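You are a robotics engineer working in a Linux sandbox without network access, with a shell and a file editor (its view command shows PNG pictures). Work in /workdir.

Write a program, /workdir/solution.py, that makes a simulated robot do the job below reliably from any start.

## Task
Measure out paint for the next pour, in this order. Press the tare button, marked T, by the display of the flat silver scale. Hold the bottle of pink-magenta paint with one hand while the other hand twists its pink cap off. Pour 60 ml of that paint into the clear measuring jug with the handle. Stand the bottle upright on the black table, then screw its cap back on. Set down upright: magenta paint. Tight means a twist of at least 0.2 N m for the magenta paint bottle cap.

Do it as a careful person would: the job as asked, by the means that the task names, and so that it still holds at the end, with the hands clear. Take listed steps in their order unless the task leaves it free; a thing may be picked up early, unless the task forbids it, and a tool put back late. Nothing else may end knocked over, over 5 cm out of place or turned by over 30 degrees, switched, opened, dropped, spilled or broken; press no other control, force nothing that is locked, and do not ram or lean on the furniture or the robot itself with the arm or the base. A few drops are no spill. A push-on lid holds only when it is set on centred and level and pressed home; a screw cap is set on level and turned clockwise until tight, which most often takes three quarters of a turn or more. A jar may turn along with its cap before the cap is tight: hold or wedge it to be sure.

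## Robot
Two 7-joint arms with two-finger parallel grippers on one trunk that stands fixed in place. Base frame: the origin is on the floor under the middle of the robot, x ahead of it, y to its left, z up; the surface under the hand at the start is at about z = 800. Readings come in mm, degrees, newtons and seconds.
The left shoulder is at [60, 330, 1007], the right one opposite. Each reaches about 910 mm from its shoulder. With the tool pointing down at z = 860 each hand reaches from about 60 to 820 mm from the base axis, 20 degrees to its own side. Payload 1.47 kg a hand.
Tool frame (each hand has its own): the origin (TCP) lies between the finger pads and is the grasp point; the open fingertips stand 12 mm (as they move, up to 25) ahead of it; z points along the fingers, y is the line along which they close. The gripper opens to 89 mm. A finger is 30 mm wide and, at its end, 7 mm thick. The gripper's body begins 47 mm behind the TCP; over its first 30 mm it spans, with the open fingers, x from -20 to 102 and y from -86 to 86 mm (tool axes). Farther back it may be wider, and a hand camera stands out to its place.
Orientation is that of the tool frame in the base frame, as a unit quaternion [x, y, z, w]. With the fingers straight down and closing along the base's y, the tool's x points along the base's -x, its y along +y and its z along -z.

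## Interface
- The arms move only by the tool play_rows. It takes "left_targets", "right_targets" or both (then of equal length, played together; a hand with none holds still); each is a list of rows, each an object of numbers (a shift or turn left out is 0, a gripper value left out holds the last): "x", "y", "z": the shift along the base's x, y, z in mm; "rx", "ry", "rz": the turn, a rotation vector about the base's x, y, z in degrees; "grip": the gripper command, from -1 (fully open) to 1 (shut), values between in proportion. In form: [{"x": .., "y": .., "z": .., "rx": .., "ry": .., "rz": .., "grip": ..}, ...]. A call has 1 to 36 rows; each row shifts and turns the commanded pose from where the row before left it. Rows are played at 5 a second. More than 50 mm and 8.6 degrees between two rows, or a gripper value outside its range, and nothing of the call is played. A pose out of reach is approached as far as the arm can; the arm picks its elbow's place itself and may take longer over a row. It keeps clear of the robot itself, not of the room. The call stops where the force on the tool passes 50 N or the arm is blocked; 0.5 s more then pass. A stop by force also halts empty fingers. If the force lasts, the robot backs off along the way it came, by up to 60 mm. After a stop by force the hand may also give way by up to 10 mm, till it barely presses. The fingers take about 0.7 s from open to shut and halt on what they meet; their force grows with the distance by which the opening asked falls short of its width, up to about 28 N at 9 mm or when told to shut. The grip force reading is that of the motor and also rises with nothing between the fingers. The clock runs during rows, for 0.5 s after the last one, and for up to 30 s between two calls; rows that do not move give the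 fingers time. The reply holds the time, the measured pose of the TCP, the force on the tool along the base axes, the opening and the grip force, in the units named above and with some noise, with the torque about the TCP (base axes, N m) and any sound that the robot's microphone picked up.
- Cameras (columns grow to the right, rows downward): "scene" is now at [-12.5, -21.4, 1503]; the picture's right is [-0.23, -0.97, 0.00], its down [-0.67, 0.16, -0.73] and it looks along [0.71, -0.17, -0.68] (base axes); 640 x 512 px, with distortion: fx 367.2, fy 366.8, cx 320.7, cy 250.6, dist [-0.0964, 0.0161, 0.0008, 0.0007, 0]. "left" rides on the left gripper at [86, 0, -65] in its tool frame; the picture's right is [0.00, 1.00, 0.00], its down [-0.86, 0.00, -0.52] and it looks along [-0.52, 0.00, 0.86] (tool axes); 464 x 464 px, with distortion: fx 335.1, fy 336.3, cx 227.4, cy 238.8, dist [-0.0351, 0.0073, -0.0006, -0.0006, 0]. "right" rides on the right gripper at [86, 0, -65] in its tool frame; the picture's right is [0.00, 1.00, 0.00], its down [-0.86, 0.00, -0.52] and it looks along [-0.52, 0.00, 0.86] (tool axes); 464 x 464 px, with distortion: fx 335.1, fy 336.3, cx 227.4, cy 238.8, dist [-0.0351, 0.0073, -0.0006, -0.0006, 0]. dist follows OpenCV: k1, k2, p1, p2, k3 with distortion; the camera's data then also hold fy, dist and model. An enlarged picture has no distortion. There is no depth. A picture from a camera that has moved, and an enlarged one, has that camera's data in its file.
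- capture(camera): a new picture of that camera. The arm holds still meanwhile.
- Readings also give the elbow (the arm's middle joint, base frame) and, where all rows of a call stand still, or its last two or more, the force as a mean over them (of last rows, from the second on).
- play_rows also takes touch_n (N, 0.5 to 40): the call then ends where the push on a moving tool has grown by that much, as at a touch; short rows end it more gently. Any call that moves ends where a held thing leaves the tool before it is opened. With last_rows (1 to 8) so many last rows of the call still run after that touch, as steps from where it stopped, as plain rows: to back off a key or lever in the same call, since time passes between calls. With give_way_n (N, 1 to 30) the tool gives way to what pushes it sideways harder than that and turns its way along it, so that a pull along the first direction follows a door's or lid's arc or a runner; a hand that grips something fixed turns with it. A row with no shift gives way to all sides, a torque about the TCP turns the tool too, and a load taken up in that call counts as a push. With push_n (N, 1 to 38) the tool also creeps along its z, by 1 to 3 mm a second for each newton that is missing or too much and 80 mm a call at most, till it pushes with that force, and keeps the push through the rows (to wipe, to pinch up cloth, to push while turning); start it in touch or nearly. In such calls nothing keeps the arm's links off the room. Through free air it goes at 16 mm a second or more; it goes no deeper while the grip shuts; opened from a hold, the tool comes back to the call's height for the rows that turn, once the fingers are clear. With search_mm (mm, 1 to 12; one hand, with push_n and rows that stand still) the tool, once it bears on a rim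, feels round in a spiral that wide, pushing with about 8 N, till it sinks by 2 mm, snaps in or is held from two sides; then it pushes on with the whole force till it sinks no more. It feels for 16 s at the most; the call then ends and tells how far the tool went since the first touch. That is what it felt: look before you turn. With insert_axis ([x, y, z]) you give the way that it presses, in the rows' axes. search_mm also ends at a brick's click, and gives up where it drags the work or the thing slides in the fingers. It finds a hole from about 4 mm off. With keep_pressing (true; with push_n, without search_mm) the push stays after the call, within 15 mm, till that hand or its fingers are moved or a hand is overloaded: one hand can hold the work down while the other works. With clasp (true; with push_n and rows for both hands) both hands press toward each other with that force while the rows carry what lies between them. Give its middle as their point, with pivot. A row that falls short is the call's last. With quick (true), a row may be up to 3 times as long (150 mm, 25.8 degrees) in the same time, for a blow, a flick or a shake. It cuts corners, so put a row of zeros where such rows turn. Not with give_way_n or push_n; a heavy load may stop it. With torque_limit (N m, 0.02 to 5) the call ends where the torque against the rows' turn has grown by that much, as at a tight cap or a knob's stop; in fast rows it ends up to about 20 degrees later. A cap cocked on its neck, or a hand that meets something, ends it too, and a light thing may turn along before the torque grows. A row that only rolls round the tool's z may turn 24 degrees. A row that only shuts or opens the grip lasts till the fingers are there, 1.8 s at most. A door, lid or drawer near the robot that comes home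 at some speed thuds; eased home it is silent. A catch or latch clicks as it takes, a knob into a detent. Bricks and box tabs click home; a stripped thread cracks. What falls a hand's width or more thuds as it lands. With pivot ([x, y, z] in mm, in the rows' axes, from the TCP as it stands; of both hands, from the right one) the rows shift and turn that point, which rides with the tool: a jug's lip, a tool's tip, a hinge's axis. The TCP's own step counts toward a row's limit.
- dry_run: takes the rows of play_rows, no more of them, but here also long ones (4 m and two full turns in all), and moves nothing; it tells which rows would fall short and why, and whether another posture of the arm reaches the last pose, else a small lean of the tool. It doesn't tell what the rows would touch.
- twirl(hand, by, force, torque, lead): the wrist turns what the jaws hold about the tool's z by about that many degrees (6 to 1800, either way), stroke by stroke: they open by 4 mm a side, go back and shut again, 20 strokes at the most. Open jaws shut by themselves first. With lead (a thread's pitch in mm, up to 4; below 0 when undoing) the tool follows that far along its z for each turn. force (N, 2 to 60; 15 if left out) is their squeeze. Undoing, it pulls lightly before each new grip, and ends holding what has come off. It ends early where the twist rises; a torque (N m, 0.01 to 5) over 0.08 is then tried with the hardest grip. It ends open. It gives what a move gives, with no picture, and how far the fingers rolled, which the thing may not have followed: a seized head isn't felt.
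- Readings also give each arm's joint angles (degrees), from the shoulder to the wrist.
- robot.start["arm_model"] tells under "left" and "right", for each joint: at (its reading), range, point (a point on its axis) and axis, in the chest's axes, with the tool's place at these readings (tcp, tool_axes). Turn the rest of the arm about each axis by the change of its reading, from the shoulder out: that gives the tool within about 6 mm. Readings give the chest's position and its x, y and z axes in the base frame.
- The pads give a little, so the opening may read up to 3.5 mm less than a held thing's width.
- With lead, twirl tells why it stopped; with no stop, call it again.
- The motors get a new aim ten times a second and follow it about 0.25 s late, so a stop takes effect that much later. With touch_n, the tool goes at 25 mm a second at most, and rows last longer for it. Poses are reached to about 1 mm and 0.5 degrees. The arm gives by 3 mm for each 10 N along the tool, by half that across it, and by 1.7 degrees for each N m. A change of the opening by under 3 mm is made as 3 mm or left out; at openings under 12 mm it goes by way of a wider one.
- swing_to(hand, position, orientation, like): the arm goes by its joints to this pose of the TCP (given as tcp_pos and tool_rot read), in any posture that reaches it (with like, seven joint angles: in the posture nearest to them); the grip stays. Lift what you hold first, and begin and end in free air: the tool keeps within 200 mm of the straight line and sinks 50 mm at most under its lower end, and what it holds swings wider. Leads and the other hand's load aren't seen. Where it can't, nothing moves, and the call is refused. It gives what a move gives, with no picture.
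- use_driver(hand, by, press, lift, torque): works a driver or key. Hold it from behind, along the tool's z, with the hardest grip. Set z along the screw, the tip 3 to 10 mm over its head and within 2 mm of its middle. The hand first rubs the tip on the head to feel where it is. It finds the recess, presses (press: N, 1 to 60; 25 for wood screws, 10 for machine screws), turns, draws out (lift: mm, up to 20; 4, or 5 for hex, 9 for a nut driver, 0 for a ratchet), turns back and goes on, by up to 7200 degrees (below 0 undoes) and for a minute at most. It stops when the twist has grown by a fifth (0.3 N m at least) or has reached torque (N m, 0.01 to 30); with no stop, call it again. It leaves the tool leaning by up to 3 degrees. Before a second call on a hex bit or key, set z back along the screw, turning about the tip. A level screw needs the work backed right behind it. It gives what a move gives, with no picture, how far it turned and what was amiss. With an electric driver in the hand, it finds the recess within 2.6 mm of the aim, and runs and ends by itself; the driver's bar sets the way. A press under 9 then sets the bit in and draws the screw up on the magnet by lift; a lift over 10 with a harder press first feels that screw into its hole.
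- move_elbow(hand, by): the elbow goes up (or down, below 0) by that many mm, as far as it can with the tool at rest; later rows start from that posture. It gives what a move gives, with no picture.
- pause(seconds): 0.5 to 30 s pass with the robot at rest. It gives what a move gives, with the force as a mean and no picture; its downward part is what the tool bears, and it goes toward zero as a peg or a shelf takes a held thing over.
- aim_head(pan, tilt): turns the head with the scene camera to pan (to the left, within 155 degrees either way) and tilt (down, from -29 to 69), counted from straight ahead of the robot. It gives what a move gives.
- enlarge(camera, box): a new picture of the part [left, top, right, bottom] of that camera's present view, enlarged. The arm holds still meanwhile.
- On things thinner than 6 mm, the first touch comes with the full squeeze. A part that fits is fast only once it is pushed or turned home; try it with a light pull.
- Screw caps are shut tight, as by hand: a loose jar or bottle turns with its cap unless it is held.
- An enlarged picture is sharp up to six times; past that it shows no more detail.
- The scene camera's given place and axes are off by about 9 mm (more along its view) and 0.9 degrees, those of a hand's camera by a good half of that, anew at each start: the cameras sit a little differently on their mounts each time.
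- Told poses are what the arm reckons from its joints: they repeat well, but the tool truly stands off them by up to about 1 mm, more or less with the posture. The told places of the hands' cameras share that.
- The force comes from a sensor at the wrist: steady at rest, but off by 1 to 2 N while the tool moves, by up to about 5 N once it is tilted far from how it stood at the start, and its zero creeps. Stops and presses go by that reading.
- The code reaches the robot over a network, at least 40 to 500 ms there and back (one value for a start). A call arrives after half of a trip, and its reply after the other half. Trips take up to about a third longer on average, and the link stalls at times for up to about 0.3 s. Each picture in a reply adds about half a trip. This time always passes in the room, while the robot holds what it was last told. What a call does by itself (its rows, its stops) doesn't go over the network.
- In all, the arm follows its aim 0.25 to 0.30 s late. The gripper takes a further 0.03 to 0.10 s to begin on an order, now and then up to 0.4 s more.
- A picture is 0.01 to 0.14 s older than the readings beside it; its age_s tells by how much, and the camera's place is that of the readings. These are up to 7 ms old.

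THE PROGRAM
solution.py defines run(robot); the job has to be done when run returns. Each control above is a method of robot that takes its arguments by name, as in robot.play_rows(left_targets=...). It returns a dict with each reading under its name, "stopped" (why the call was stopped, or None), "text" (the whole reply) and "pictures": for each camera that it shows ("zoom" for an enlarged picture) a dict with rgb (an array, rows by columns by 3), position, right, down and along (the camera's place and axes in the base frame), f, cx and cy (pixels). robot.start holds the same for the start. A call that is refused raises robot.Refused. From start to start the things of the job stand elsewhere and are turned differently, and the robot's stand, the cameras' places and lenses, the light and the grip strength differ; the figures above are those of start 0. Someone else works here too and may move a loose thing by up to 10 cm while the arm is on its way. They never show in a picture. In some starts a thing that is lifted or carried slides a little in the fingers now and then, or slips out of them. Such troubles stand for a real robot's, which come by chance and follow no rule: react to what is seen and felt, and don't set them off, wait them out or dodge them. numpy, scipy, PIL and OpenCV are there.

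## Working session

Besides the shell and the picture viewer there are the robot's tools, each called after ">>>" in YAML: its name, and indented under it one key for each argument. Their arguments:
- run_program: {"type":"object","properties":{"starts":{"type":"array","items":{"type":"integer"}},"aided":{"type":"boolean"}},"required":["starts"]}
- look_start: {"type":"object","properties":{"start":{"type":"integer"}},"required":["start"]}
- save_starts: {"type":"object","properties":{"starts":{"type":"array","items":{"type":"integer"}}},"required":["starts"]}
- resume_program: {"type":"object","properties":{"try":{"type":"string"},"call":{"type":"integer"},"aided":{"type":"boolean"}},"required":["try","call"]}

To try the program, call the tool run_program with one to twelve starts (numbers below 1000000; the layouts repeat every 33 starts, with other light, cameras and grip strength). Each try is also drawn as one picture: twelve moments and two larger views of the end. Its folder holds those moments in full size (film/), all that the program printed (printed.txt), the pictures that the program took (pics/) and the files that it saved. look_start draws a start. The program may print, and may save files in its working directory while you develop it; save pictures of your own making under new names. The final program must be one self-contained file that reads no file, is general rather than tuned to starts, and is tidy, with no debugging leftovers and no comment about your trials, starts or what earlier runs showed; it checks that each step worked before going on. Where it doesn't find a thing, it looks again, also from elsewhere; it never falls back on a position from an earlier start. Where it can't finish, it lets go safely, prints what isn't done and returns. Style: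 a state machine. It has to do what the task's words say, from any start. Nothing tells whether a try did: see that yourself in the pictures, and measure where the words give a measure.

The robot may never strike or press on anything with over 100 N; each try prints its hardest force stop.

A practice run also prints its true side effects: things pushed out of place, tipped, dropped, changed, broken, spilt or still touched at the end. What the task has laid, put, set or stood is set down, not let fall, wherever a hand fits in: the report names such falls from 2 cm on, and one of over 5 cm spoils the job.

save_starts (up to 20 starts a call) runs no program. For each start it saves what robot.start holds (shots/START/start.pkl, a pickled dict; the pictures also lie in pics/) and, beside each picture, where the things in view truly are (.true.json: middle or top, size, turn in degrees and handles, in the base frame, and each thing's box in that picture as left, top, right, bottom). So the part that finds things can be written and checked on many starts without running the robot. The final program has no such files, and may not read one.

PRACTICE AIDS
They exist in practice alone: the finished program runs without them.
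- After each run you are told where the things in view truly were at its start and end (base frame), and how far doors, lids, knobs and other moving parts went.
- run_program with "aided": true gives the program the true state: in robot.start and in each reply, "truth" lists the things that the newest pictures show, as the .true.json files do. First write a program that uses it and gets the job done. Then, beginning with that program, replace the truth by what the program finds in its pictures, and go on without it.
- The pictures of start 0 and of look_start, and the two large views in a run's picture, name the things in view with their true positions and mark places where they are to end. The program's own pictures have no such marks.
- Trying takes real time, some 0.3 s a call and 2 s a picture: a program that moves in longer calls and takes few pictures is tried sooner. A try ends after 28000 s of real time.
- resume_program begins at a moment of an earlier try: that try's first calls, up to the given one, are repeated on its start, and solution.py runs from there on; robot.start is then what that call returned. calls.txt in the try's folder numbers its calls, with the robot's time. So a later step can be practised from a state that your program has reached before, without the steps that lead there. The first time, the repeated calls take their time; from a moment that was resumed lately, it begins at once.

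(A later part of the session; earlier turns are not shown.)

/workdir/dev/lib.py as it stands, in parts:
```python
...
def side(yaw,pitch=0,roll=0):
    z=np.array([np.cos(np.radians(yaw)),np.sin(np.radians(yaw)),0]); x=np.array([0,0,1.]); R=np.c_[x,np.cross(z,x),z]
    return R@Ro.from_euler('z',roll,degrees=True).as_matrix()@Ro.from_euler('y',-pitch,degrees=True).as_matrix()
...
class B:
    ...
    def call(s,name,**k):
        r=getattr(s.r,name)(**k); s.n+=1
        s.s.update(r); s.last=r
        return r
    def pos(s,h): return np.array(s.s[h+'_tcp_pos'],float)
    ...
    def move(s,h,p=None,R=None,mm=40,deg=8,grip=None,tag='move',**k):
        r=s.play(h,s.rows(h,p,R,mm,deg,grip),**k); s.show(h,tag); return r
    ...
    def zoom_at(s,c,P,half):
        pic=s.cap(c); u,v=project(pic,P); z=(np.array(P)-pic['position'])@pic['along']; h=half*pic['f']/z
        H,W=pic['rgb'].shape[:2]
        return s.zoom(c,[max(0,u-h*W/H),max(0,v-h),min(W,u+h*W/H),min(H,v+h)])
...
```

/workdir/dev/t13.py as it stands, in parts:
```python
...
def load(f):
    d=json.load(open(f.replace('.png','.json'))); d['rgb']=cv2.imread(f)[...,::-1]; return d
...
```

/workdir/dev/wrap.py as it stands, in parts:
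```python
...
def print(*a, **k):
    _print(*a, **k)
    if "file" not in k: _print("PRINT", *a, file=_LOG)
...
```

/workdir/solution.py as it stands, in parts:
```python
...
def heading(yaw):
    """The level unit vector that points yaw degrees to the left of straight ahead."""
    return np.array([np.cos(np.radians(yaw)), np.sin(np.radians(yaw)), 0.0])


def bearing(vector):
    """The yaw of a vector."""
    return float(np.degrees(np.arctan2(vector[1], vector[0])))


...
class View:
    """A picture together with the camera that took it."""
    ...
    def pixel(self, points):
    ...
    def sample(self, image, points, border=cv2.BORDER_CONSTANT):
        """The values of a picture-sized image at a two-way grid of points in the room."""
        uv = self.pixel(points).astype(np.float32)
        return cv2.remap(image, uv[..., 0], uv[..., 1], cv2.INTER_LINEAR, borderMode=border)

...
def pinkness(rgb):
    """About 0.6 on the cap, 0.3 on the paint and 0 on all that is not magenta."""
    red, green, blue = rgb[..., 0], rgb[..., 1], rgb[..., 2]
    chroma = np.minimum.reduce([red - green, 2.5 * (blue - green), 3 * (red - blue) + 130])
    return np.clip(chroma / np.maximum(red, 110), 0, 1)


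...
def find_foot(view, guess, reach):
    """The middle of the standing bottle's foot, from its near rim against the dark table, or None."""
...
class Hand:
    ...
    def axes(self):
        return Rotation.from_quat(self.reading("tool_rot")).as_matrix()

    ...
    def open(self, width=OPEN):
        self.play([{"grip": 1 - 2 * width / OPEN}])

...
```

```bash
cd /workdir; cat dev/lib.py | head -50; ls runs/035_start122/pics | grep right.png | tr '\n' ' '; cat runs/035_start122/pics/$(ls runs/035_start122/pics | grep right.json | tail -2 | head -1); grep -h -i -A12 '"magenta paint bottle"' shots/0/pics/*scene*.true.json | head -60 | tr -d '\n ' | cut -c1-900
```

```text
import numpy as np, cv2, pickle, time
from scipy.spatial.transform import Rotation as Ro
np.set_printoptions(precision=2,suppress=True,linewidth=160)
def side(yaw,pitch=0,roll=0):
    z=np.array([np.cos(np.radians(yaw)),np.sin(np.radians(yaw)),0]); x=np.array([0,0,1.]); R=np.c_[x,np.cross(z,x),z]
    return R@Ro.from_euler('z',roll,degrees=True).as_matrix()@Ro.from_euler('y',-pitch,degrees=True).as_matrix()
def down(yaw=0,lean=0):
    return Ro.from_euler('z',yaw,degrees=True).as_matrix()@Ro.from_euler('y',-lean,degrees=True).as_matrix()@np.diag([-1.,1,-1])
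def grip_for(w): return float(np.clip(1-2*w/89.0,-1,1))
class B:
    def __init__(s,robot):
        s.r=robot; s.s=dict(robot.start); s.n=0
    def call(s,name,**k):
        r=getattr(s.r,name)(**k); s.n+=1
        s.s.update(r); s.last=r
        return r
    def pos(s,h): return np.array(s.s[h+'_tcp_pos'],float)
    def rot(s,h): return Ro.from_quat(s.s[h+'_tool_rot']).as_matrix()
    def show(s,h,tag=''):
        r=s.s
        print(f"[{s.n}] {tag} t={r['t']} stop={r['stopped']} p={r[h+'_tcp_pos']} rv={Ro.from_quat(r[h+'_tool_rot']).as_quat()} F={r[h+'_ft_force']} M={r[h+'_moment']} w={r[h+'_gripper_width']} gf={r[h+'_grasp_force']} q={r[h+'_joint angles']} el={r[h+'_elbow']}")
        known=('t:','left_','right_','chest','head pan','left joints','right joints')
        ex=[l for l in s.last['text'].split('\n') if not l.startswith(known)]
        if ex: print('     ',ex)
    def rows(s,h,p=None,R=None,mm=40,deg=8,grip=None):
        p0,R0=s.pos(h),s.rot(h)
        d=np.zeros(3) if p is None else np.array(p,float)-p0
        w=np.zeros(3) if R is None else np.degrees(Ro.from_matrix(R@R0.T).as_rotvec())
        n=int(max(1,np.ceil(np.linalg.norm(d)/mm),np.ceil(np.linalg.norm(w)/deg)))
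        row=dict(zip(('x','y','z','rx','ry','rz'),map(float,np.r_[d,w]/n)))
        if grip is not None: row['grip']=grip
        return [dict(row) for _ in range(n)]
    def play(s,h,rows,**k):
        for i in range(0,len(rows),36):
            r=s.call('play_rows',**{h+'_targets':rows[i:i+36]},**k)
            if r['stopped']: break
        return r
    def move(s,h,p=None,R=None,mm=40,deg=8,grip=None,tag='move',**k):
        r=s.play(h,s.rows(h,p,R,mm,deg,grip),**k); s.show(h,tag); return r
    def grip(s,h,g):
        r=s.play(h,[{'grip':g}]); s.show(h,'grip'); return r
    def swing(s,h,p,R,like=None):
        k={} if like is None else {'like':[float(v) for v in like]}
        r=s.call('swing_to',hand=h,position=[float(v) for v in p],orientation=[float(v) for v in Ro.from_matrix(R).as_quat()],**k); s.show(h,'swing'); return r
    def cap(s,c): return s.call('capture',camera=c)['pictures'][c]
    def zoom(s,c,box): return s.call('enlarge',camera=c,box=[float(v) for v in box])['pictures']['zoom']
    def zoom_at(s,c,P,half):
        pic=s.cap(c); u,v=project(pic,P); z=(np.array(P)-pic['position'])@pic['along']; h=half*pic['f']/z
        H,W=pic['rgb'].shape[:2]
        return s.zoom(c,[max(0,u-h*W/H),max(0,v-h),min(W,u+h*W/H),min(H,v+h)])
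000_right.png 011_right.png 013_right.png 015_right.png 047_right.png 049_right.png 051_right.png 056_right.png 082_right.png 087_right.png 092_right.png 123_right.png 125_right.png 127_right.png 130_right.png 248_right.png 279_right.png 291_right.png 297_right.png {"position": [429.0, -39.9, 942.9], "right": [0.9829, 0.1839, -0.0008], "down": [0.0935, -0.5035, -0.859], "along": [-0.1584, 0.8442, -0.5121], "f": 335.1, "cx": 227.4, "cy": 238.8, "fy": 336.3, "dist": [-0.0351, 0.0073, -0.0006, -0.0006, 0], "model": "radial", "age_s": 0.038}{"time_s":0.0,"things":[{"name":"scaletarebutton","centre":[394.0,-485.0,819.0],"handles":[[394.0,-485.0,821.0]],"moves":"slides","axis":[0.0,0.0,-1.0],"now":-0.0,"shut_open":[0.0,2.0],"box":[475,315,483,323]},{"name":"magentapaintbottle","centre":[563.0,-130.0,867.0],"size":[56.0,56.0,135.0],"yaw":144.0,"tilt":0,"foot_top_z":[800.0,935.0],"box":[299,265,324,309]},{"name":"measuringjug","centre":[498.0,-445.0,890.0],"size":[173.0,120.0,145.0],"yaw":-90.0,"tilt":0,"foot_top_z":[818.0,963.0],"handles":[[498.0,-525.0,898.0]],"box":[417,230,488,307]},{"name":"paintingtable","centre":[700.0,400.0,400.0],"size":[1907.0,1007.0,800.0],"yaw":-90.0,"tilt":0,"foot_top_z":[0.0,800.0],"box":[-19,165,556,523]},{"name":"aquastirringstick","centre":[541.0,62.0,853.0],"size":[2.0,10.0,114.0],"yaw":-107.0,"tilt":32,"foot_top_z":[804.0,902.0],"box":[229,295,242,312]},{"name":"magentapaintbottlecap","centre
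```

```bash
cd /workdir; python3 - <<'E'
import glob,json,cv2,numpy as np,sys
sys.path.insert(0,'dev'); 
import importlib.util
sp=importlib.util.spec_from_file_location('s','solution.py'); S=importlib.util.module_from_spec(sp); sp.loader.exec_module(S)
ims=[]
for d in ['runs/035_start125','runs/035_start127','runs/035_start132']:
    fs=sorted(glob.glob(d+'/pics/*_right.png'))
    sel=[]
    for f in fs:
        j=json.load(open(f[:-4]+'.json'))
        if abs(j['position'][2]-943)<3: sel.append((f,j))
    print(d,[(f[-13:-10],np.round(j['position'][:2]).tolist()) for f,j in sel])
    for f,j in sel[:1]+[s for s in sel if np.hypot(*(np.array(s[1]['position'][:2])-sel[0][1]['position'][:2]))<8][-1:]:
        ims.append(cv2.imread(f))
cv2.imwrite('dev/m.jpg',np.vstack([np.hstack(ims[0::2]),np.hstack(ims[1::2])]))
E
```

```text
runs/035_start125 [('084', [439.0, -99.0]), ('092', [428.0, -40.0]), ('123', [428.0, -40.0]), ('125', [428.0, -40.0]), ('245', [440.0, -99.0]), ('279', [433.0, -41.0]), ('288', [429.0, -39.0])]
runs/035_start127 [('083', [441.0, -49.0]), ('090', [431.0, 10.0]), ('120', [431.0, 10.0]), ('122', [431.0, 10.0]), ('244', [440.0, -49.0]), ('247', [443.0, -50.0]), ('284', [433.0, 10.0]), ('292', [432.0, 10.0])]
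runs/035_start132 [('088', [390.0, -100.0]), ('096', [379.0, -40.0]), ('124', [379.0, -40.0]), ('126', [379.0, -40.0]), ('241', [390.0, -100.0]), ('245', [387.0, -100.0]), ('274', [382.0, -45.0]), ('285', [376.0, -42.0])]
```

View /workdir/dev/m.jpg

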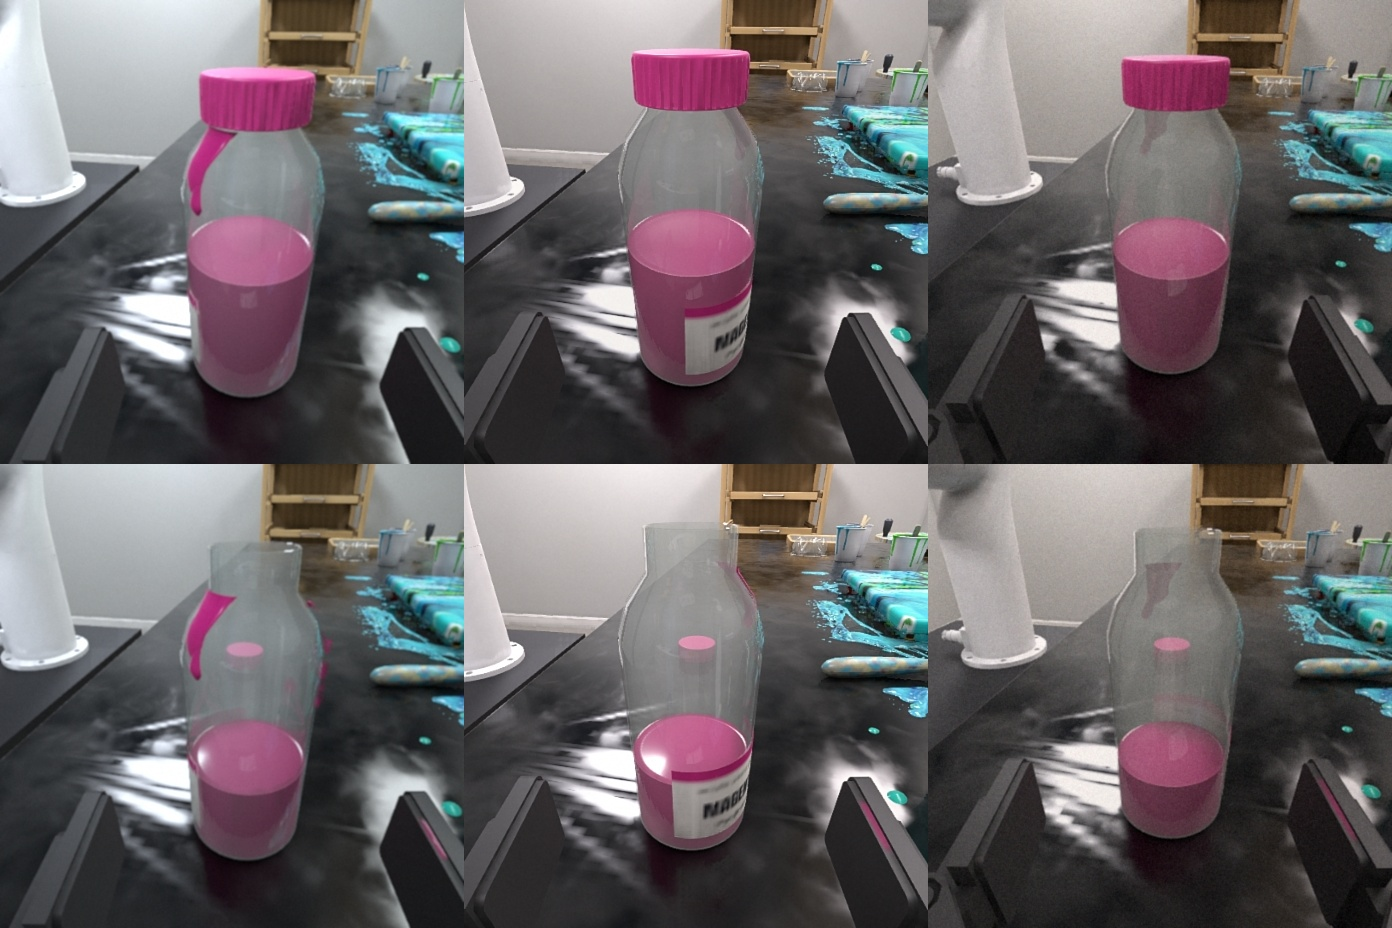

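```bash
cd /workdir; python3 - <<'E'
import glob,json,cv2,numpy as np,sys,re
import importlib.util
from PIL import Image
from scipy.optimize import minimize
sp=importlib.util.spec_from_file_location('s','solution.py'); S=importlib.util.module_from_spec(sp); sp.loader.exec_module(S)
def view(f):
    j=json.load(open(f[:-4]+'.json')); j['rgb']=np.array(Image.open(f).convert('RGB')); return S.View(j)
def level(f):
    v=view(f); guess=v.origin+127*S.heading(100)
    foot=S.find_foot(v,guess,30)
    pink=cv2.GaussianBlur(S.pinkness(v.rgb),(0,0),1.0)
    away=S.bearing(foot-v.origin)
    spokes=np.array([S.heading(away+a) for a in np.linspace(-100,100,61)])
    best=(-1,)
    for r in np.arange(23,28,0.25):
        g=np.mgrid[-3:3.1:.5,0:1,15:95:.25].reshape(3,-1).T
        m=foot+g[:,0:1]*S.heading(away+90)+g[:,2:3]*np.array([0,0,1.])
        i,o=(v.sample(pink,m[:,None]+rr*spokes) for rr in (r-.4,r+.4))
        sc=np.clip(i-o,-.2,.2).mean(1); k=sc.argmax()
        if sc[k]>best[0]: best=(sc[k],r,m[k][2]-800)
    return best
for d in sorted(glob.glob('runs/035_*')):
    sel=[]
    for f in sorted(glob.glob(d+'/pics/*_right.png')):
        j=json.load(open(f[:-4]+'.json'))
        if abs(j['position'][2]-943)<3: sel.append((f,j))
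    a=sel[0]; b=[s for s in sel if np.hypot(*(np.array(s[1]['position'][:2])-a[1]['position'][:2]))<20][-1]
    A,B=level(a[0]),level(b[0]); g=int(re.search(r'shows (\d+)',open(d+'/printed.txt').read()).group(1))
    r=(A[1]+B[1])/2
    print(d[-3:],'r',A[1],B[1],'z',A[2],B[2],'ml',round(np.pi*r*r*(A[2]-B[2])/1000,1),'g',g)
E
```

```text
122 r 26.75 27.0 z 80.75 56.0 ml 56.2 g 62
123 r 26.5 24.5 z 66.25 43.75 ml 46.0 g 60
124 r 27.5 26.0 z 76.25 51.75 ml 55.1 g 61
125 r 23.0 23.5 z 70.75 47.0 ml 40.3 g 60
126 r 27.75 26.0 z 77.0 52.25 ml 56.2 g 61
127 r 27.5 27.75 z 69.25 44.75 ml 58.7 g 60
128 r 26.75 25.75 z 67.25 44.5 ml 49.2 g 60
129 r 26.0 26.0 z 76.5 52.75 ml 50.4 g 62
130 r 26.75 26.0 z 66.25 43.0 ml 50.8 g 59
131 r 26.5 26.25 z 73.75 51.0 ml 49.7 g 59
132 r 26.75 26.5 z 61.25 36.25 ml 55.7 g 60
```

```bash
cd /workdir; grep -il -E "dens|ml\b|volume" dev/*.py src_bak5/* 2>/dev/null; grep -i -n -E "dens|volume" dev/*.py | cut -c1-200 | head; ls runs | cut -c1-3 | uniq -c | tr '\n' ' '; for f in dev/t*.py dev/e*.py; do echo "$f $(wc -l <$f) $(head -c 0 $f)"; done | tr '\n' ' '
```

```text
dev/clean.py
dev/final_v1.py
dev/final_v2.py
src_bak5/a_head.py
      1 003       1 004       1 005       1 006       1 007       1 008       1 009      12 010       1 011       1 012       1 013       1 014       1 015       6 016       1 017      12 018      12 019       1 020       1 021       4 022       4 023       1 024      10 025       8 026       1 027       1 028       1 029       1 030       4 031      11 032      11 033       4 034      11 035 dev/t1.py 9  dev/t10.py 10  dev/t11.py 12  dev/t12.py 28  dev/t13.py 19  dev/t14.py 6  dev/t2.py 16  dev/t3.py 10  dev/t4.py 14  dev/t5.py 8  dev/t6.py 29  dev/t7.py 21  dev/t8.py 16  dev/t9.py 11  dev/tv.py 6  dev/e1.py 16  dev/e2.py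 32  dev/e3.py 12  dev/e4.py 24  dev/e5.py 30  dev/e6.py 19  dev/e7.py 16  dev/e8.py 9  dev/e9.py 27  dev/ends.py 10  
```

```bash
cd /workdir; for r in runs/00* runs/01[0-2]*; do echo "== $r: $(grep -c '' $r/printed.txt) lines; $(grep -i -m2 -E 'ml|gram|level' $r/printed.txt | cut -c1-160 | tr '\n' '|')"; done | head -50
```

```text
== runs/003_start0: 52 lines; 
== runs/004_start0: 20 lines; 
== runs/005_start0: 9 lines; 
== runs/006_start0: 26 lines; 
== runs/007_start0: 30 lines; 
== runs/008_start0: 53 lines; 
== runs/009_start0: 15 lines; 
== runs/010_start1: 11 lines; 
== runs/010_start10: 12 lines; 
== runs/010_start11: 11 lines; 
== runs/010_start14: 11 lines; 
== runs/010_start2: 11 lines; 
== runs/010_start22: 11 lines; 
== runs/010_start26: 12 lines; 
== runs/010_start29: 11 lines; 
== runs/010_start3: 11 lines; 
== runs/010_start32: 11 lines; 
== runs/010_start6: 11 lines; 
== runs/010_start8: 11 lines; 
== runs/011_start0: 12 lines; 
== runs/012_start0: 6 lines; 
```

```bash
cd /workdir; for r in 005 006 007 008 009; do echo "== $r"; ls runs/${r}_start0/pics | grep png | tr '\n' ' '; echo; done; cat dev/e7.py dev/e8.py; cat dev/build.sh; grep -n -E "aim_head|swing_to" runs/035_start122/calls.txt | cut -c1-150; tail -5 runs/035_start122/calls.txt | cut -c1-200
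```

```text
== 005
000_left.png 000_right.png 000_scene.png 004_scene.png 005_zoom.png 007_scene.png 008_zoom.png 010_scene.png 011_zoom.png 013_scene.png 014_zoom.png 016_scene.png 017_zoom.png 018_scene.png 019_zoom.png 021_scene.png 022_zoom.png 023_scene.png 024_zoom.png 026_scene.png 027_zoom.png 028_right.png 
== 006
000_left.png 000_right.png 000_scene.png 003_right.png 006_right.png 008_right.png 010_right.png 013_scene.png 014_zoom.png 015_right.png 017_scene.png 018_zoom.png 020_right.png 022_right.png 025_right.png 027_right.png 028_scene.png 029_zoom.png 036_right.png 039_right.png 041_scene.png 042_right.png 044_right.png 046_right.png 049_right.png 051_right.png 052_scene.png 054_left.png 057_left.png 058_right.png 059_scene.png 
== 007
062_scene.png 064_right.png 067_right.png 068_left.png 071_right.png 072_left.png 073_scene.png 075_right.png 076_left.png 077_scene.png 
== 008
079_scene.png 085_right.png 087_right.png 090_right.png 092_right.png 093_scene.png 099_right.png 100_scene.png 102_zoom.png 104_zoom.png 105_right.png 107_zoom.png 110_zoom.png 111_right.png 113_zoom.png 116_zoom.png 117_right.png 119_zoom.png 121_zoom.png 122_right.png 124_zoom.png 127_zoom.png 128_right.png 130_zoom.png 132_zoom.png 133_right.png 135_zoom.png 138_zoom.png 139_right.png 141_zoom.png 143_zoom.png 144_right.png 146_zoom.png 149_zoom.png 150_right.png 152_zoom.png 154_zoom.png 155_right.png 157_zoom.png 160_zoom.png 161_right.png 163_zoom.png 165_zoom.png 166_right.png 168_zoom.png 171_zoom.png 172_right.png 174_zoom.png 176_zoom.png 177_right.png 178_scene.png 
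== 009
181_scene.png 182_scene.png 183_zoom.png 185_zoom.png 187_zoom.png 189_zoom.png 195_right.png 196_zoom.png 202_right.png 206_right.png 207_zoom.png 208_scene.png 209_zoom.png 210_right.png 211_scene.png 212_zoom.png 215_right.png 216_zoom.png 
def run(robot):
    b=B(robot); b.last=robot.start
    b.show('left','begin')
    p=b.pos('left')
    b.move('left',[368,25,965],b.rot('left'),mm=10)
    r=b.play('left',[{'z':-1.5}]*16,touch_n=4); b.show('left','touch')
    b.cap('right')
    print(b.truth('magenta paint bottle cap'))
    for k in range(3):
        r=b.call('twirl',hand='left',by=720,lead=3,force=30,torque=0.4); b.show('left','twirl'); 
        print(b.truth('magenta paint bottle cap'))
        b.cap('right')
        print(b.truth('magenta paint bottle cap'))
        if k==0: break
    b.grip('left',-1)
    b.move('left',b.pos('left')+[0,0,100]); b.cap('right')
def run(robot):
    b=B(robot); b.last=robot.start
    b.move('right',b.pos('right')+[-30,0,150],grip=1)
    R=side(50,0,-90)
    print(R)
    cam=np.array([498-250*np.cos(np.radians(19)),-445-250*np.sin(np.radians(19)),872]); p=cam-R@[86,0,-65]
    b.swing('right',p+[0,0,130],R)
    b.move('right',p,R,mm=15,touch_n=8)
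    pic=b.zoom_at('right',[480,-445,850],70); pickle.dump(pic,open('lvl.pkl','wb'))
#!/bin/bash
cd /workdir; cat src/a_head.py src/b_vision.py src/c_motion.py src/d_job.py > dev/clean.py
if [ "$1" = clean ]; then cp dev/clean.py solution.py; else cat dev/clean.py dev/wrap.py $2 > solution.py; fi
python3 -c "import ast;ast.parse(open('solution.py').read())" && wc -l solution.py
1:1 2.2 s swing_to
2:2 3.9 s swing_to
3:3 5.2 s aim_head
24:24 42.1 s swing_to
32:32 52.0 s aim_head
64:64 95.4 s swing_to
101:101 178.1 s aim_head
257:257 388.4 s swing_to
258 389.7 s play_rows
259 391.3 s play_rows
260 393.1 s play_rows
261 393.3 s capture
262 395.0 s play_rows
```

View /workdir/runs/009_start0/pics/216_zoom.png

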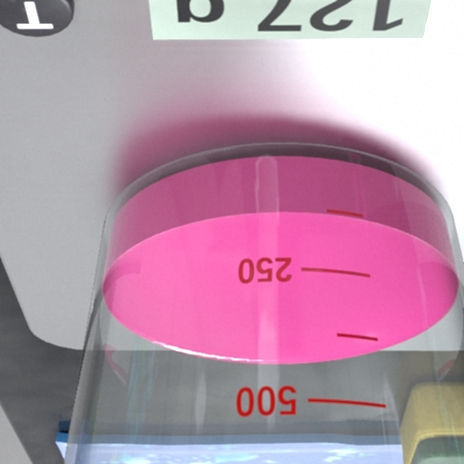

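```bash
cd /workdir; cat runs/009_start0/printed.txt | cut -c1-250; cat runs/009_start0/pics/216_zoom.json; ls runs/009_start0; tail -12 runs/009_start0/calls.txt; cat dev/e9.py; sed -n 50,80p dev/lib.py
```

```text
[3] move t=168.9 stop=None p=[410.8, -453.5, 1015.6] rv=[-0.7  -0.12 -0.06  0.7 ] F=[1.6, 0.8, -1.7] M=[0.13, 0.04, 0.24] w=51.5 gf=26.9 q=[-14.1, 36.6, -43.5, 99.0, 57.2, 143.1, -82.1] el=[250.2, -415.0, 1219.1]
168.9
170.8
172.7
[10] move t=176.5 stop=None p=[416.6, -454.0, 1013.3] rv=[-0.67 -0.24 -0.18  0.68] F=[1.6, 0.5, -1.6] M=[0.11, 0.02, 0.25] w=51.5 gf=27.0 q=[-17.4, 35.9, -38.7, 98.4, 57.2, 141.1, -100.1] el=[246.0, -422.9, 1220.1]
[11] move t=178.4 stop=None p=[437.4, -451.6, 1038.4] rv=[-0.6  -0.38 -0.32  0.63] F=[1.2, 0.5, -1.7] M=[0.14, 0.04, 0.19] w=51.5 gf=26.5 q=[-19.1, 34.4, -35.5, 94.9, 60.9, 141.4, -118.4] el=[240.1, -423.9, 1225.1]
[12] move t=180.3 stop=None p=[473.7, -447.9, 1041.0] rv=[-0.48 -0.52 -0.48  0.52] F=[1.7, 0.4, -1.6] M=[0.13, 0.04, 0.25] w=51.5 gf=26.6 q=[-22.9, 36.7, -28.5, 89.5, 65.7, 139.2, -142.0] el=[245.9, -435.9, 1214.1]
[15] move t=184.9 stop=None p=[368.2, 23.2, 1039.4] rv=[ 0.45  0.54  0.45 -0.54] F=[1.5, 0.7, -1.9] M=[0.14, 0.07, 0.24] w=51.5 gf=26.0 q=[20.1, -3.5, -1.5, 142.0, 96.0, 84.3, -138.9] el=[93.1, -320.2, 1302.9]
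[16] move t=187.0 stop=None p=[367.1, 25.2, 872.9] rv=[-0.45 -0.54 -0.45  0.54] F=[-1.2, 0.1, 11.5] M=[-0.09, 0.21, 0.2] w=51.5 gf=26.4 q=[22.2, 25.0, -4.0, 138.0, 98.6, 89.0, -163.0] el=[220.1, -269.0, 1250.0]
[17] set t=188.1 stop=stopped in row 3 (right hand): the force on the tool changed by as much as was asked; the commanded pose now lies on the row's line, as far along as the tool got p=[367.2, 24.4, 872.6] rv=[-0.46 -0.54 -0.46  0.54] F=[1.1, 0.8, 0
      ["stopped in row 3 (right hand): the force on the tool changed by as much as was asked; the commanded pose now lies on the row's line, as far along as the tool got"]
[18] grip t=189.2 stop=None p=[367.3, 23.1, 872.6] rv=[-0.46 -0.54 -0.46  0.54] F=[1.6, 0.3, -0.8] M=[0.11, 0.05, 0.25] w=88.8 gf=0.0 q=[21.9, 24.9, -4.0, 138.2, 98.5, 89.1, -163.1] el=[220.0, -270.0, 1251.2]
[20] move t=191.2 stop=None p=[378.9, -36.1, 858.7] rv=[-0.46 -0.54 -0.46  0.54] F=[1.5, 0.5, -1.0] M=[0.15, 0.05, 0.25] w=88.8 gf=0.1 q=[16.2, 27.7, -8.4, 137.6, 89.9, 94.0, -165.1] el=[237.1, -286.1, 1242.2]
[29] move t=200.5 stop=None p=[377.8, -36.3, 1059.1] rv=[ 0.45  0.54  0.45 -0.54] F=[1.4, 0.3, -0.9] M=[0.14, 0.06, 0.23] w=88.8 gf=0.1 q=[16.1, -7.4, -8.1, 142.8, 87.9, 90.4, -135.5] el=[76.1, -333.1, 1304.0]
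[30] swing t=204.4 stop=None p=[329.7, -445.2, 929.6] rv=[ 0.    0.98 -0.    0.17] F=[0.2, -0.1, 0.2] M=[0.04, 0.04, -0.02] w=88.8 gf=0.0 q=[40.2, -95.4, -55.4, 162.4, -66.6, 86.9, -155.7] el=[-137.1, -552.8, 1009.2]
{"position": [226.6, -445.1, 960.0], "right": [-0.0005, 1.0, -0.0061], "down": [0.6268, 0.005, 0.7792], "along": [0.7792, -0.0034, -0.6268], "f": 1027.0, "cx": 228.8, "cy": 19.1, "age_s": 0.052}after-30.pkl
after0.pkl
after_full.pkl
calls.txt
film
film.png
jug.pkl
jug2.pkl
pics
printed.txt
solution.py
175 196.9 s pause
176 197.0 s capture
177 197.3 s enlarge
178 197.5 s capture
179 197.7 s enlarge
180 197.9 s capture
181 198.2 s capture
182 198.5 s enlarge
183 200.5 s play_rows
184 204.4 s swing_to
185 204.6 s capture
186 204.8 s enlarge
def run(robot):
    b=B(robot); b.last=robot.start
    J=np.array([498,-430,963.]); LIP=np.array([77,15,2.]); yaw=95
    def pose(th):
        R=side(yaw,0,th); h=np.interp(th,[0,30,45,60,70,80,90,120],[155,135,100,72,62,54,45,40])
        return J+[0,0,h]-R@LIP,R
    def go(th,deg=8):
        b.play('right',b.rows('right',*pose(th),mm=40,deg=deg)); print(f"\n go {th} t={b.s['t']}:",end='')
    go(65)
    v=View(b.cap('scene')); c=scale_candidates(v); box=v.box_round(c[0][0]+(0,35,0),75)
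    btn=find_button(View(b.zoom('scene',box)),c[0][0],20)
    def rd():
        p=b.zoom('scene',box); g=read_display(View(p),btn,0); print(f" {b.s['t']-p['age_s']:.1f}:{g}",end=''); return g
    rd()
    go(74); rd()
    go(84)
    t0=b.s['t']
    while b.s['t']<t0+16:
        rd(); time.sleep(0.3 if b.s['t']<t0+6 else 1.0)
    b.cap('right')
    go(87); t0=b.s['t']
    while b.s['t']<t0+2.5:
        rd(); time.sleep(0.2)
    go(72); t0=b.s['t']
    while b.s['t']<t0+6:
        rd(); time.sleep(0.3)
    b.cap('right')
        return s.zoom(c,[max(0,u-h*W/H),max(0,v-h),min(W,u+h*W/H),min(H,v+h)])
    def truth(s,name):
        for t in s.s.get('truth',[]):
            if t['name']==name: return t
def project(pic,P):
    P=np.array(P,float); d=P-pic['position']; z=d@pic['along']; x=d@pic['right']/z; y=d@pic['down']/z
    if 'dist' in pic:
        k1,k2,p1,p2,k3=pic['dist']; r2=x*x+y*y; g=1+k1*r2+k2*r2**2+k3*r2**3
        x,y=x*g+2*p1*x*y+p2*(r2+2*x*x), y*g+p1*(r2+2*y*y)+2*p2*x*y
    return np.stack([pic['f']*x+pic['cx'],pic.get('fy',pic['f'])*y+pic['cy']],-1)
```

```bash
cd /workdir; sed -n 60,80p runs/035_start132/calls.txt; tail -3 runs/035_start132/calls.txt
cat > dev/e10.py <<'E'
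def run(robot):
    b=B(robot); b.last=robot.start
    R=side(100); bottle=np.array([367,25,858.]); h=R[:,2]; s=R[:,1]
    base=bottle-75*h
    p=b.pos('right')
    b.move('right',[base[0],base[1],p[2]],R,mm=10); b.move('right',base,R,mm=20)
    out=[]
    for back,sidew,up in [(0,0,0),(0,40,0),(0,-40,0),(50,0,0),(50,0,50),(0,0,40),(90,0,0),(90,50,0),(90,-50,0)]:
        b.move('right',base-back*h+sidew*s+[0,0,up],R,mm=15,tag='m')
        b.call('pause',seconds=1)
        out.append(b.zoom_at('right',[367,25,850],55))
    pickle.dump(out,open('views.pkl','wb'))
    print([t for t in b.s.get('truth',[]) if 'magenta' in t['name']])
E
cat dev/lib.py dev/e10.py > solution.py
```

```text
60 101.9 s play_rows
61 103.4 s play_rows
62 105.0 s play_rows
63 106.7 s play_rows
64 110.1 s swing_to
65 111.9 s play_rows
66 112.3 s capture
67 120.5 s play_rows
68 123.2 s play_rows
69 124.3 s play_rows
70 124.7 s capture
71 129.9 s play_rows
72 131.1 s play_rows
73 132.2 s play_rows
74 133.3 s play_rows
75 134.4 s play_rows
76 136.4 s play_rows
77 136.8 s capture
78 140.2 s play_rows
79 142.5 s play_rows
80 143.8 s play_rows
253 462.3 s play_rows
254 462.8 s capture
255 464.9 s play_rows
```

>>> resume_program:
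  try: "035_start132"
  call: 70
  aided: true

```text
start 132: the program ran to its end; ended at 171 s after 38 calls; force stops 0; side effects: none; picture: runs/036_start132/film.png
truly, at the start (base frame, mm): scale tare button middle [394.0, -485.0, 819.0], slid to -0.0 (shut 0.0, open 2.0); magenta paint bottle middle [563.0, -130.0, 867.0], turned 144.0 degrees; measuring jug middle [498.0, -445.0, 890.0], turned -90.0 degrees; painting table middle [700.0, 400.0, 400.0], turned -90.0 degrees; magenta paint bottle cap middle [563.0, -130.0, 931.0], turned 144.0 degrees; aqua stirring stick middle [541.0, 62.0, 853.0], turned -107.0 degrees; aqua paint cup middle [545.0, 73.0, 840.0], turned -90.0 degrees; blue stirring stick middle [629.0, 117.0, 856.0], turned -35.0 degrees; blue paint cup middle [612.0, 124.0, 840.0], turned -90.0 degrees; painting spatula middle [581.0, 222.0, 810.0], turned -169.0 degrees
truly, at the end (base frame, mm): magenta paint bottle middle [370.0, 25.0, 867.0], turned 144.0 degrees; measuring jug middle [529.0, -471.0, 890.0], turned -99.0 degrees; painting table middle [700.0, 400.0, 400.0], turned -90.0 degrees; magenta paint bottle cap middle [370.0, 25.0, 931.0], turned 144.0 degrees; aqua stirring stick middle [541.0, 62.0, 853.0], turned -107.0 degrees; aqua paint cup middle [545.0, 73.0, 840.0], turned -90.0 degrees; scale middle [480.0, -430.0, 809.0], turned -90.0 degrees; plastic paint spreader middle [670.0, -130.0, 804.0], turned -20.0 degrees; blue paint cup middle [612.0, 124.0, 840.0], turned -90.0 degrees; blue stirring stick middle [629.0, 117.0, 856.0], turned -35.0 degrees; sponge middle [696.0, -320.0, 816.0]; painting spatula middle [581.0, 222.0, 810.0], turned -169.0 degrees; teal stirring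 stick middle [695.0, 73.0, 853.0], turned -77.0 degrees; teal paint cup middle [693.0, 84.0, 840.0], turned -90.0 degrees
truly, parts that move: scale tare button slides from 0 (shut) to 2 (open) mm: -0 at the start, -0 to 1.2 on the way, -0 at the end; torch gas knob turns from 0 (shut) to 90 (open) degrees: 0 at the start, 0 to 0 on the way, 0 at the end; torch igniter slides from 0 (shut) to 5 (open) mm: -0 at the start, -0 to -0 on the way, -0 at the end
8.2, 88.1, 93.0, -165.5] el=[239.0, -299.9, 1243.0]
[2] move t=127.4 stop=None p=[380.6, -49.9, 857.8] rv=[ 0.46  0.54  0.46 -0.54] F=[-0.1, 0.5, 0.2] M=[-0.05, -0.02, 0.03] w=88.8 gf=0.0 q=[11.0, 27.6, -5.4, 137.7, 87.3, 93.3, -165.3] el=[239.9, -299.9, 1242.0]
[3] m t=128.4 stop=None p=[379.8, -48.2, 858.6] rv=[-0.45 -0.54 -0.45  0.54] F=[-0.3, 0.3, 0.3] M=[-0.08, -0.02, 0.01] w=88.8 gf=0.0 q=[11.1, 27.6, -5.3, 137.4, 87.0, 93.3, -165.0] el=[239.9, -299.9, 1242.0]
[7] m t=132.9 stop=None p=[419.8, -42.4, 857.8] rv=[-0.46 -0.54 -0.46  0.54] F=[-0.1, 0.0, -0.3] M=[0.01, 0.0, 0.0] w=88.8 gf=0.0 q=[10.7, 31.4, -4.7, 130.2, 87.9, 93.3, -161.5] el=[255.0, -298.0, 1229.9]
[11] m t=138.1 stop=None p=[340.6, -55.8, 858.1] rv=[-0.46 -0.54 -0.46  0.54] F=[-0.1, 0.1, 0.1] M=[-0.03, -0.01, 0.03] w=88.8 gf=0.0 q=[10.1, 23.9, -4.8, 145.0, 86.7, 92.6, -169.0] el=[225.0, -305.1, 1254.0]
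[15] m t=143.0 stop=None p=[388.4, -98.3, 857.4] rv=[ 0.45  0.54  0.45 -0.54] F=[-0.1, 0.1, 0.6] M=[-0.1, -0.04, 0.0] w=88.8 gf=0.0 q=[7.7, 28.8, -10.2, 135.9, 80.3, 97.6, -165.4] el=[246.0, -314.1, 1238.9]
[19] m t=147.7 stop=None p=[388.5, -98.1, 908.5] rv=[-0.45 -0.54 -0.45  0.54] F=[0.0, 0.0, 0.4] M=[-0.07, -0.03, 0.03] w=88.8 gf=0.0 q=[7.7, 18.9, -10.6, 139.1, 79.7, 97.6, -158.8] el=[204.2, -319.8, 1267.0]
[23] m t=152.3 stop=None p=[379.9, -48.5, 898.1] rv=[ 0.45  0.54  0.45 -0.54] F=[-0.3, 0.0, 0.8] M=[-0.15, -0.04, -0.03] w=88.8 gf=0.0 q=[11.7, 19.9, -6.1, 140.1, 86.9, 93.3, -160.0] el=[206.8, -304.8, 1264.8]
[27] m t=157.7 stop=None p=[397.1, -138.2, 858.2] rv=[-0.46 -0.54 -0.46  0.54] F=[0.0, 0.1, 0.5] M=[-0.11, -0.03, 0.02] w=88.8 gf=0.1 q=[2.9, 30.0, -11.8, 133.4, 74.9, 100.3, -165.2] el=[251.0, -330.9, 1234.9]
      ['the right wrist leant on something, up to 4 N']
[31] m t=162.4 stop=None p=[445.4, -128.8, 858.3] rv=[-0.45 -0.54 -0.45  0.54] F=[0.2, 0.1, 0.7] M=[-0.14, -0.02, 0.04] w=88.8 gf=0.0 q=[4.1, 34.6, -11.4, 124.4, 77.9, 101.3, -160.6] el=[269.0, -325.8, 1218.9]
[35] m t=167.7 stop=None p=[346.2, -146.3, 857.9] rv=[-0.46 -0.54 -0.46  0.54] F=[0.0, -0.3, 0.4] M=[-0.08, -0.02, 0.02] w=88.8 gf=0.0 q=[2.5, 25.7, -13.5, 142.4, 71.8, 99.5, -170.1] el=[233.0, -335.0, 1249.0]
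[{'name': 'magenta paint bottle', 'centre': [370.0, 25.0, 867.0], 'size': [56.0, 56.0, 135.0], 'yaw': 144.0, 'tilt': 0, 'foot_top_z': [800.0, 935.0]}, {'name': 'magenta paint bottle cap', 'centre': [370.0, 25.0, 931.0], 'size': [38.0, 38.0, 15.0], 'yaw': 144.0, 'tilt': 0, 'foot_top_z': [923.0, 938.0]}]
```

>>> resume_program:
  try: "035_start132"
  call: 255
  aided: true

```text
start 132: the program ran to its end; ended at 514 s after 38 calls; force stops 0; side effects: none; picture: runs/037_start132/film.png
truly, at the start (base frame, mm): scale tare button middle [394.0, -485.0, 819.0], slid to -0.0 (shut 0.0, open 2.0); magenta paint bottle middle [563.0, -130.0, 867.0], turned 144.0 degrees; measuring jug middle [498.0, -445.0, 890.0], turned -90.0 degrees; painting table middle [700.0, 400.0, 400.0], turned -90.0 degrees; magenta paint bottle cap middle [563.0, -130.0, 931.0], turned 144.0 degrees; aqua stirring stick middle [541.0, 62.0, 853.0], turned -107.0 degrees; aqua paint cup middle [545.0, 73.0, 840.0], turned -90.0 degrees; blue stirring stick middle [629.0, 117.0, 856.0], turned -35.0 degrees; blue paint cup middle [612.0, 124.0, 840.0], turned -90.0 degrees; painting spatula middle [581.0, 222.0, 810.0], turned -169.0 degrees
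truly, at the end (base frame, mm): magenta paint bottle middle [365.0, 25.0, 867.0], turned 145.0 degrees; measuring jug middle [529.0, -471.0, 890.0], turned -98.0 degrees; painting table middle [700.0, 400.0, 400.0], turned -90.0 degrees; magenta paint bottle cap middle [365.0, 25.0, 931.0], turned -116.0 degrees; aqua stirring stick middle [541.0, 62.0, 853.0], turned -107.0 degrees; aqua paint cup middle [545.0, 73.0, 840.0], turned -90.0 degrees; scale middle [480.0, -430.0, 809.0], turned -90.0 degrees; plastic paint spreader middle [670.0, -130.0, 804.0], turned -20.0 degrees; blue paint cup middle [612.0, 124.0, 840.0], turned -90.0 degrees; blue stirring stick middle [629.0, 117.0, 856.0], turned -35.0 degrees; sponge middle [696.0, -320.0, 816.0]; painting spatula middle [581.0, 222.0, 810.0], turned -169.0 degrees; teal stirring stick middle [695.0, 73.0, 853.0], turned -77.0 degrees; teal paint cup middle [693.0, 84.0, 840.0], turned -90.0 degrees
truly, parts that move: scale tare button slides from 0 (shut) to 2 (open) mm: -0 at the start, -0 to -0 on the way, -0 at the end
 M=[-0.08, 0.0, -0.01] w=88.8 gf=0.1 q=[9.5, -13.4, -3.9, 140.0, 86.7, 93.0, -126.8] el=[43.9, -335.7, 1304.1]
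[2] move t=470.5 stop=None p=[380.7, -48.9, 858.3] rv=[ 0.45  0.54  0.46 -0.54] F=[-0.4, 0.0, 0.7] M=[-0.11, -0.01, -0.03] w=88.8 gf=0.1 q=[8.6, 27.7, -2.9, 137.3, 86.5, 92.5, -165.3] el=[241.1, -305.1, 1242.0]
[3] m t=471.6 stop=None p=[378.9, -48.5, 858.3] rv=[ 0.46  0.54  0.45 -0.54] F=[-0.2, 0.1, 0.3] M=[-0.06, -0.01, 0.0] w=88.8 gf=0.1 q=[8.8, 27.1, -2.9, 137.8, 86.6, 91.9, -164.8] el=[238.9, -305.0, 1244.0]
[7] m t=476.0 stop=None p=[420.1, -42.3, 857.7] rv=[ 0.45  0.54  0.46 -0.54] F=[-0.3, -0.1, 0.5] M=[-0.09, -0.01, -0.03] w=88.8 gf=0.0 q=[10.1, 31.7, -4.2, 129.7, 87.4, 93.3, -161.7] el=[256.0, -299.0, 1228.9]
[11] m t=481.1 stop=None p=[340.3, -54.8, 858.0] rv=[-0.45 -0.54 -0.46  0.54] F=[-0.2, 0.1, 0.4] M=[-0.07, -0.01, 0.01] w=88.8 gf=0.0 q=[9.6, 24.4, -4.2, 144.7, 86.4, 92.8, -169.0] el=[227.0, -306.1, 1252.0]
[15] m t=486.1 stop=None p=[388.2, -98.2, 857.8] rv=[-0.46 -0.54 -0.45  0.54] F=[0.0, 0.1, 0.2] M=[-0.05, 0.0, 0.02] w=88.8 gf=0.0 q=[5.1, 28.4, -7.7, 136.1, 79.8, 96.4, -164.8] el=[245.0, -320.0, 1239.9]
[19] m t=490.8 stop=None p=[389.2, -98.6, 908.1] rv=[ 0.45  0.54  0.46 -0.54] F=[-0.2, -0.1, 0.2] M=[-0.07, 0.01, 0.0] w=88.8 gf=0.1 q=[4.9, 19.1, -7.9, 139.0, 79.3, 97.0, -159.1] el=[204.8, -325.0, 1267.0]
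[23] m t=495.5 stop=None p=[379.7, -48.7, 897.7] rv=[ 0.45  0.54  0.46 -0.54] F=[0.0, -0.2, 0.2] M=[-0.05, 0.0, 0.03] w=88.8 gf=0.1 q=[9.1, 20.0, -3.4, 140.1, 86.5, 92.6, -160.5] el=[208.0, -309.9, 1263.9]
[27] m t=500.9 stop=None p=[395.8, -137.7, 857.6] rv=[-0.45 -0.54 -0.45  0.54] F=[-0.4, 0.5, 0.7] M=[-0.12, -0.02, -0.03] w=88.8 gf=0.1 q=[2.6, 30.0, -11.5, 133.6, 74.8, 100.2, -165.3] el=[250.9, -332.0, 1234.9]
[31] m t=505.6 stop=None p=[444.4, -128.8, 858.1] rv=[ 0.45  0.54  0.45 -0.54] F=[-0.1, 0.0, 0.4] M=[-0.09, -0.01, 0.01] w=88.8 gf=0.0 q=[2.4, 34.5, -9.6, 124.3, 77.2, 100.5, -160.4] el=[269.0, -330.0, 1219.0]
[35] m t=510.8 stop=None p=[346.8, -146.3, 858.1] rv=[ 0.46  0.54  0.46 -0.54] F=[0.0, 0.5, 0.7] M=[-0.12, -0.02, 0.04] w=88.8 gf=0.1 q=[0.8, 25.6, -11.8, 142.3, 71.5, 98.8, -169.7] el=[233.0, -337.9, 1249.0]
[{'name': 'magenta paint bottle', 'centre': [365.0, 25.0, 867.0], 'size': [56.0, 56.0, 135.0], 'yaw': 145.0, 'tilt': 0, 'foot_top_z': [800.0, 935.0]}, {'name': 'magenta paint bottle cap', 'centre': [365.0, 25.0, 931.0], 'size': [38.0, 38.0, 15.0], 'yaw': -116.0, 'tilt': 0, 'foot_top_z': [923.0, 938.0]}]
```

```bash
cd /workdir; cp dev/final_v2.py solution.py; cat > dev/t15.py <<'E'
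import pickle,cv2,numpy as np,importlib.util,sys
from scipy.optimize import least_squares
from scipy.spatial.transform import Rotation as Ro
sp=importlib.util.spec_from_file_location('s','dev/final_v2.py'); S=importlib.util.module_from_spec(sp); sp.loader.exec_module(S)
sets=[[S.View(p) for p in pickle.load(open(f'runs/{r}_start132/views.pkl','rb'))] for r in ('036','037')]
base=[[(v.origin.copy(),v.axes.copy()) for v in s] for s in sets]
def setcam(c):
    for s,b in zip(sets,base):
        for v,(o,a) in zip(s,b):
            v.axes=a@Ro.from_rotvec(c[:3],degrees=True).as_matrix().T; v.origin=o+c[3:6]
G=[[cv2.GaussianBlur(v.rgb,(0,0),1.2) for v in s] for s in sets]
truth=[np.array([370,25.]),np.array([365,25.])]
angs=np.r_[np.linspace(-70,70,29),np.linspace(110,250,29)]
def circle(v,c,r,a=angs):
    away=S.bearing(c-v.origin); return c+r*np.array([S.heading(away+x) for x in a])
def edges(v,g,c,r,reach):
    P=v.pixel(circle(v,c,r)); Q=v.pixel(circle(v,c,r,angs+1)); T=Q-P; T/=np.linalg.norm(T,axis=1,keepdims=True); N=np.c_[T[:,1],-T[:,0]]
    s=np.arange(-reach,reach+.01,.25); uv=(P[:,None]+N[:,None]*s[None,:,None]).astype(np.float32)
    pr=cv2.remap(g,uv[...,0],uv[...,1],cv2.INTER_CUBIC); d=np.linalg.norm(np.gradient(cv2.GaussianBlur(pr,(9,1),2),axis=1),axis=2)
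    return P+N*s[d.argmax(1),None],N
# start: centre per set by coarse search
x=np.array([0,0,0, 370,25,863,27, 365,25,838,27],float)
for it,reach in enumerate((30,20,10,6,4,4)):
    setcam(np.r_[x[:3],0,0,0])
    E=[[edges(v,g,x[3+4*k:6+4*k],x[6+4*k],reach) for v,g in zip(sets[k],G[k])] for k in (0,1)]
    def res(x):
        setcam(np.r_[x[:3],0,0,0]); out=[]
        for k in (0,1):
            for v,(e,N) in zip(sets[k],E[k]): out.append(((v.pixel(circle(v,x[3+4*k:6+4*k],x[6+4*k]))-e)*N).sum(1))
        return np.concatenate(out)
    f=least_squares(res,x,loss='cauchy',f_scale=reach/5); x=f.x
    print(np.round(x,2),'med',np.median(abs(f.fun)).round(2))
r=(x[6]+x[10])/2; dz=x[5]-x[9]; print('r',r,'dz',dz,'ml',np.pi*r*r*dz/1000)
ims=[]
for k in (0,1):
    row=[]
    for v in sets[k][:5]:
        im=v.rgb.astype(np.uint8)[...,::-1].copy()
        for p in v.pixel(circle(v,x[3+4*k:6+4*k],x[6+4*k])): cv2.circle(im,tuple(np.round(p).astype(int)),1,(0,255,0),-1)
        row.append(im)
    ims.append(np.hstack(row[:4]))
cv2.imwrite('dev/m.jpg',np.vstack(ims))
E
python3 dev/t15.py
```

```text
[-1.4000e-01  2.7000e-01  6.1000e-01  3.7087e+02  3.2680e+01  8.5905e+02
  2.6600e+01  3.6502e+02  3.2380e+01  8.3411e+02  2.7150e+01] med 1.16
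[-1.4000e-01  1.7000e-01  3.8000e-01  3.7169e+02  3.3080e+01  8.5880e+02
  2.7070e+01  3.6603e+02  3.3020e+01  8.3376e+02  2.7530e+01] med 0.8
[-1.2000e-01  1.1000e-01  3.9000e-01  3.7177e+02  3.3090e+01  8.5892e+02
  2.7150e+01  3.6604e+02  3.2830e+01  8.3397e+02  2.7530e+01] med 0.64
[-9.0000e-02  6.0000e-02  4.2000e-01  3.7177e+02  3.3080e+01  8.5906e+02
  2.7210e+01  3.6603e+02  3.2790e+01  8.3411e+02  2.7540e+01] med 0.53
[-8.0000e-02  4.0000e-02  4.2000e-01  3.7180e+02  3.3090e+01  8.5910e+02
  2.7240e+01  3.6608e+02  3.2830e+01  8.3413e+02  2.7560e+01] med 0.5
[-8.0000e-02  4.0000e-02  4.2000e-01  3.7180e+02  3.3100e+01  8.5911e+02
  2.7240e+01  3.6607e+02  3.2800e+01  8.3416e+02  2.7560e+01] med 0.5
r 27.39930169186728 dz 24.94601702883142 ml 58.8342302681632
```

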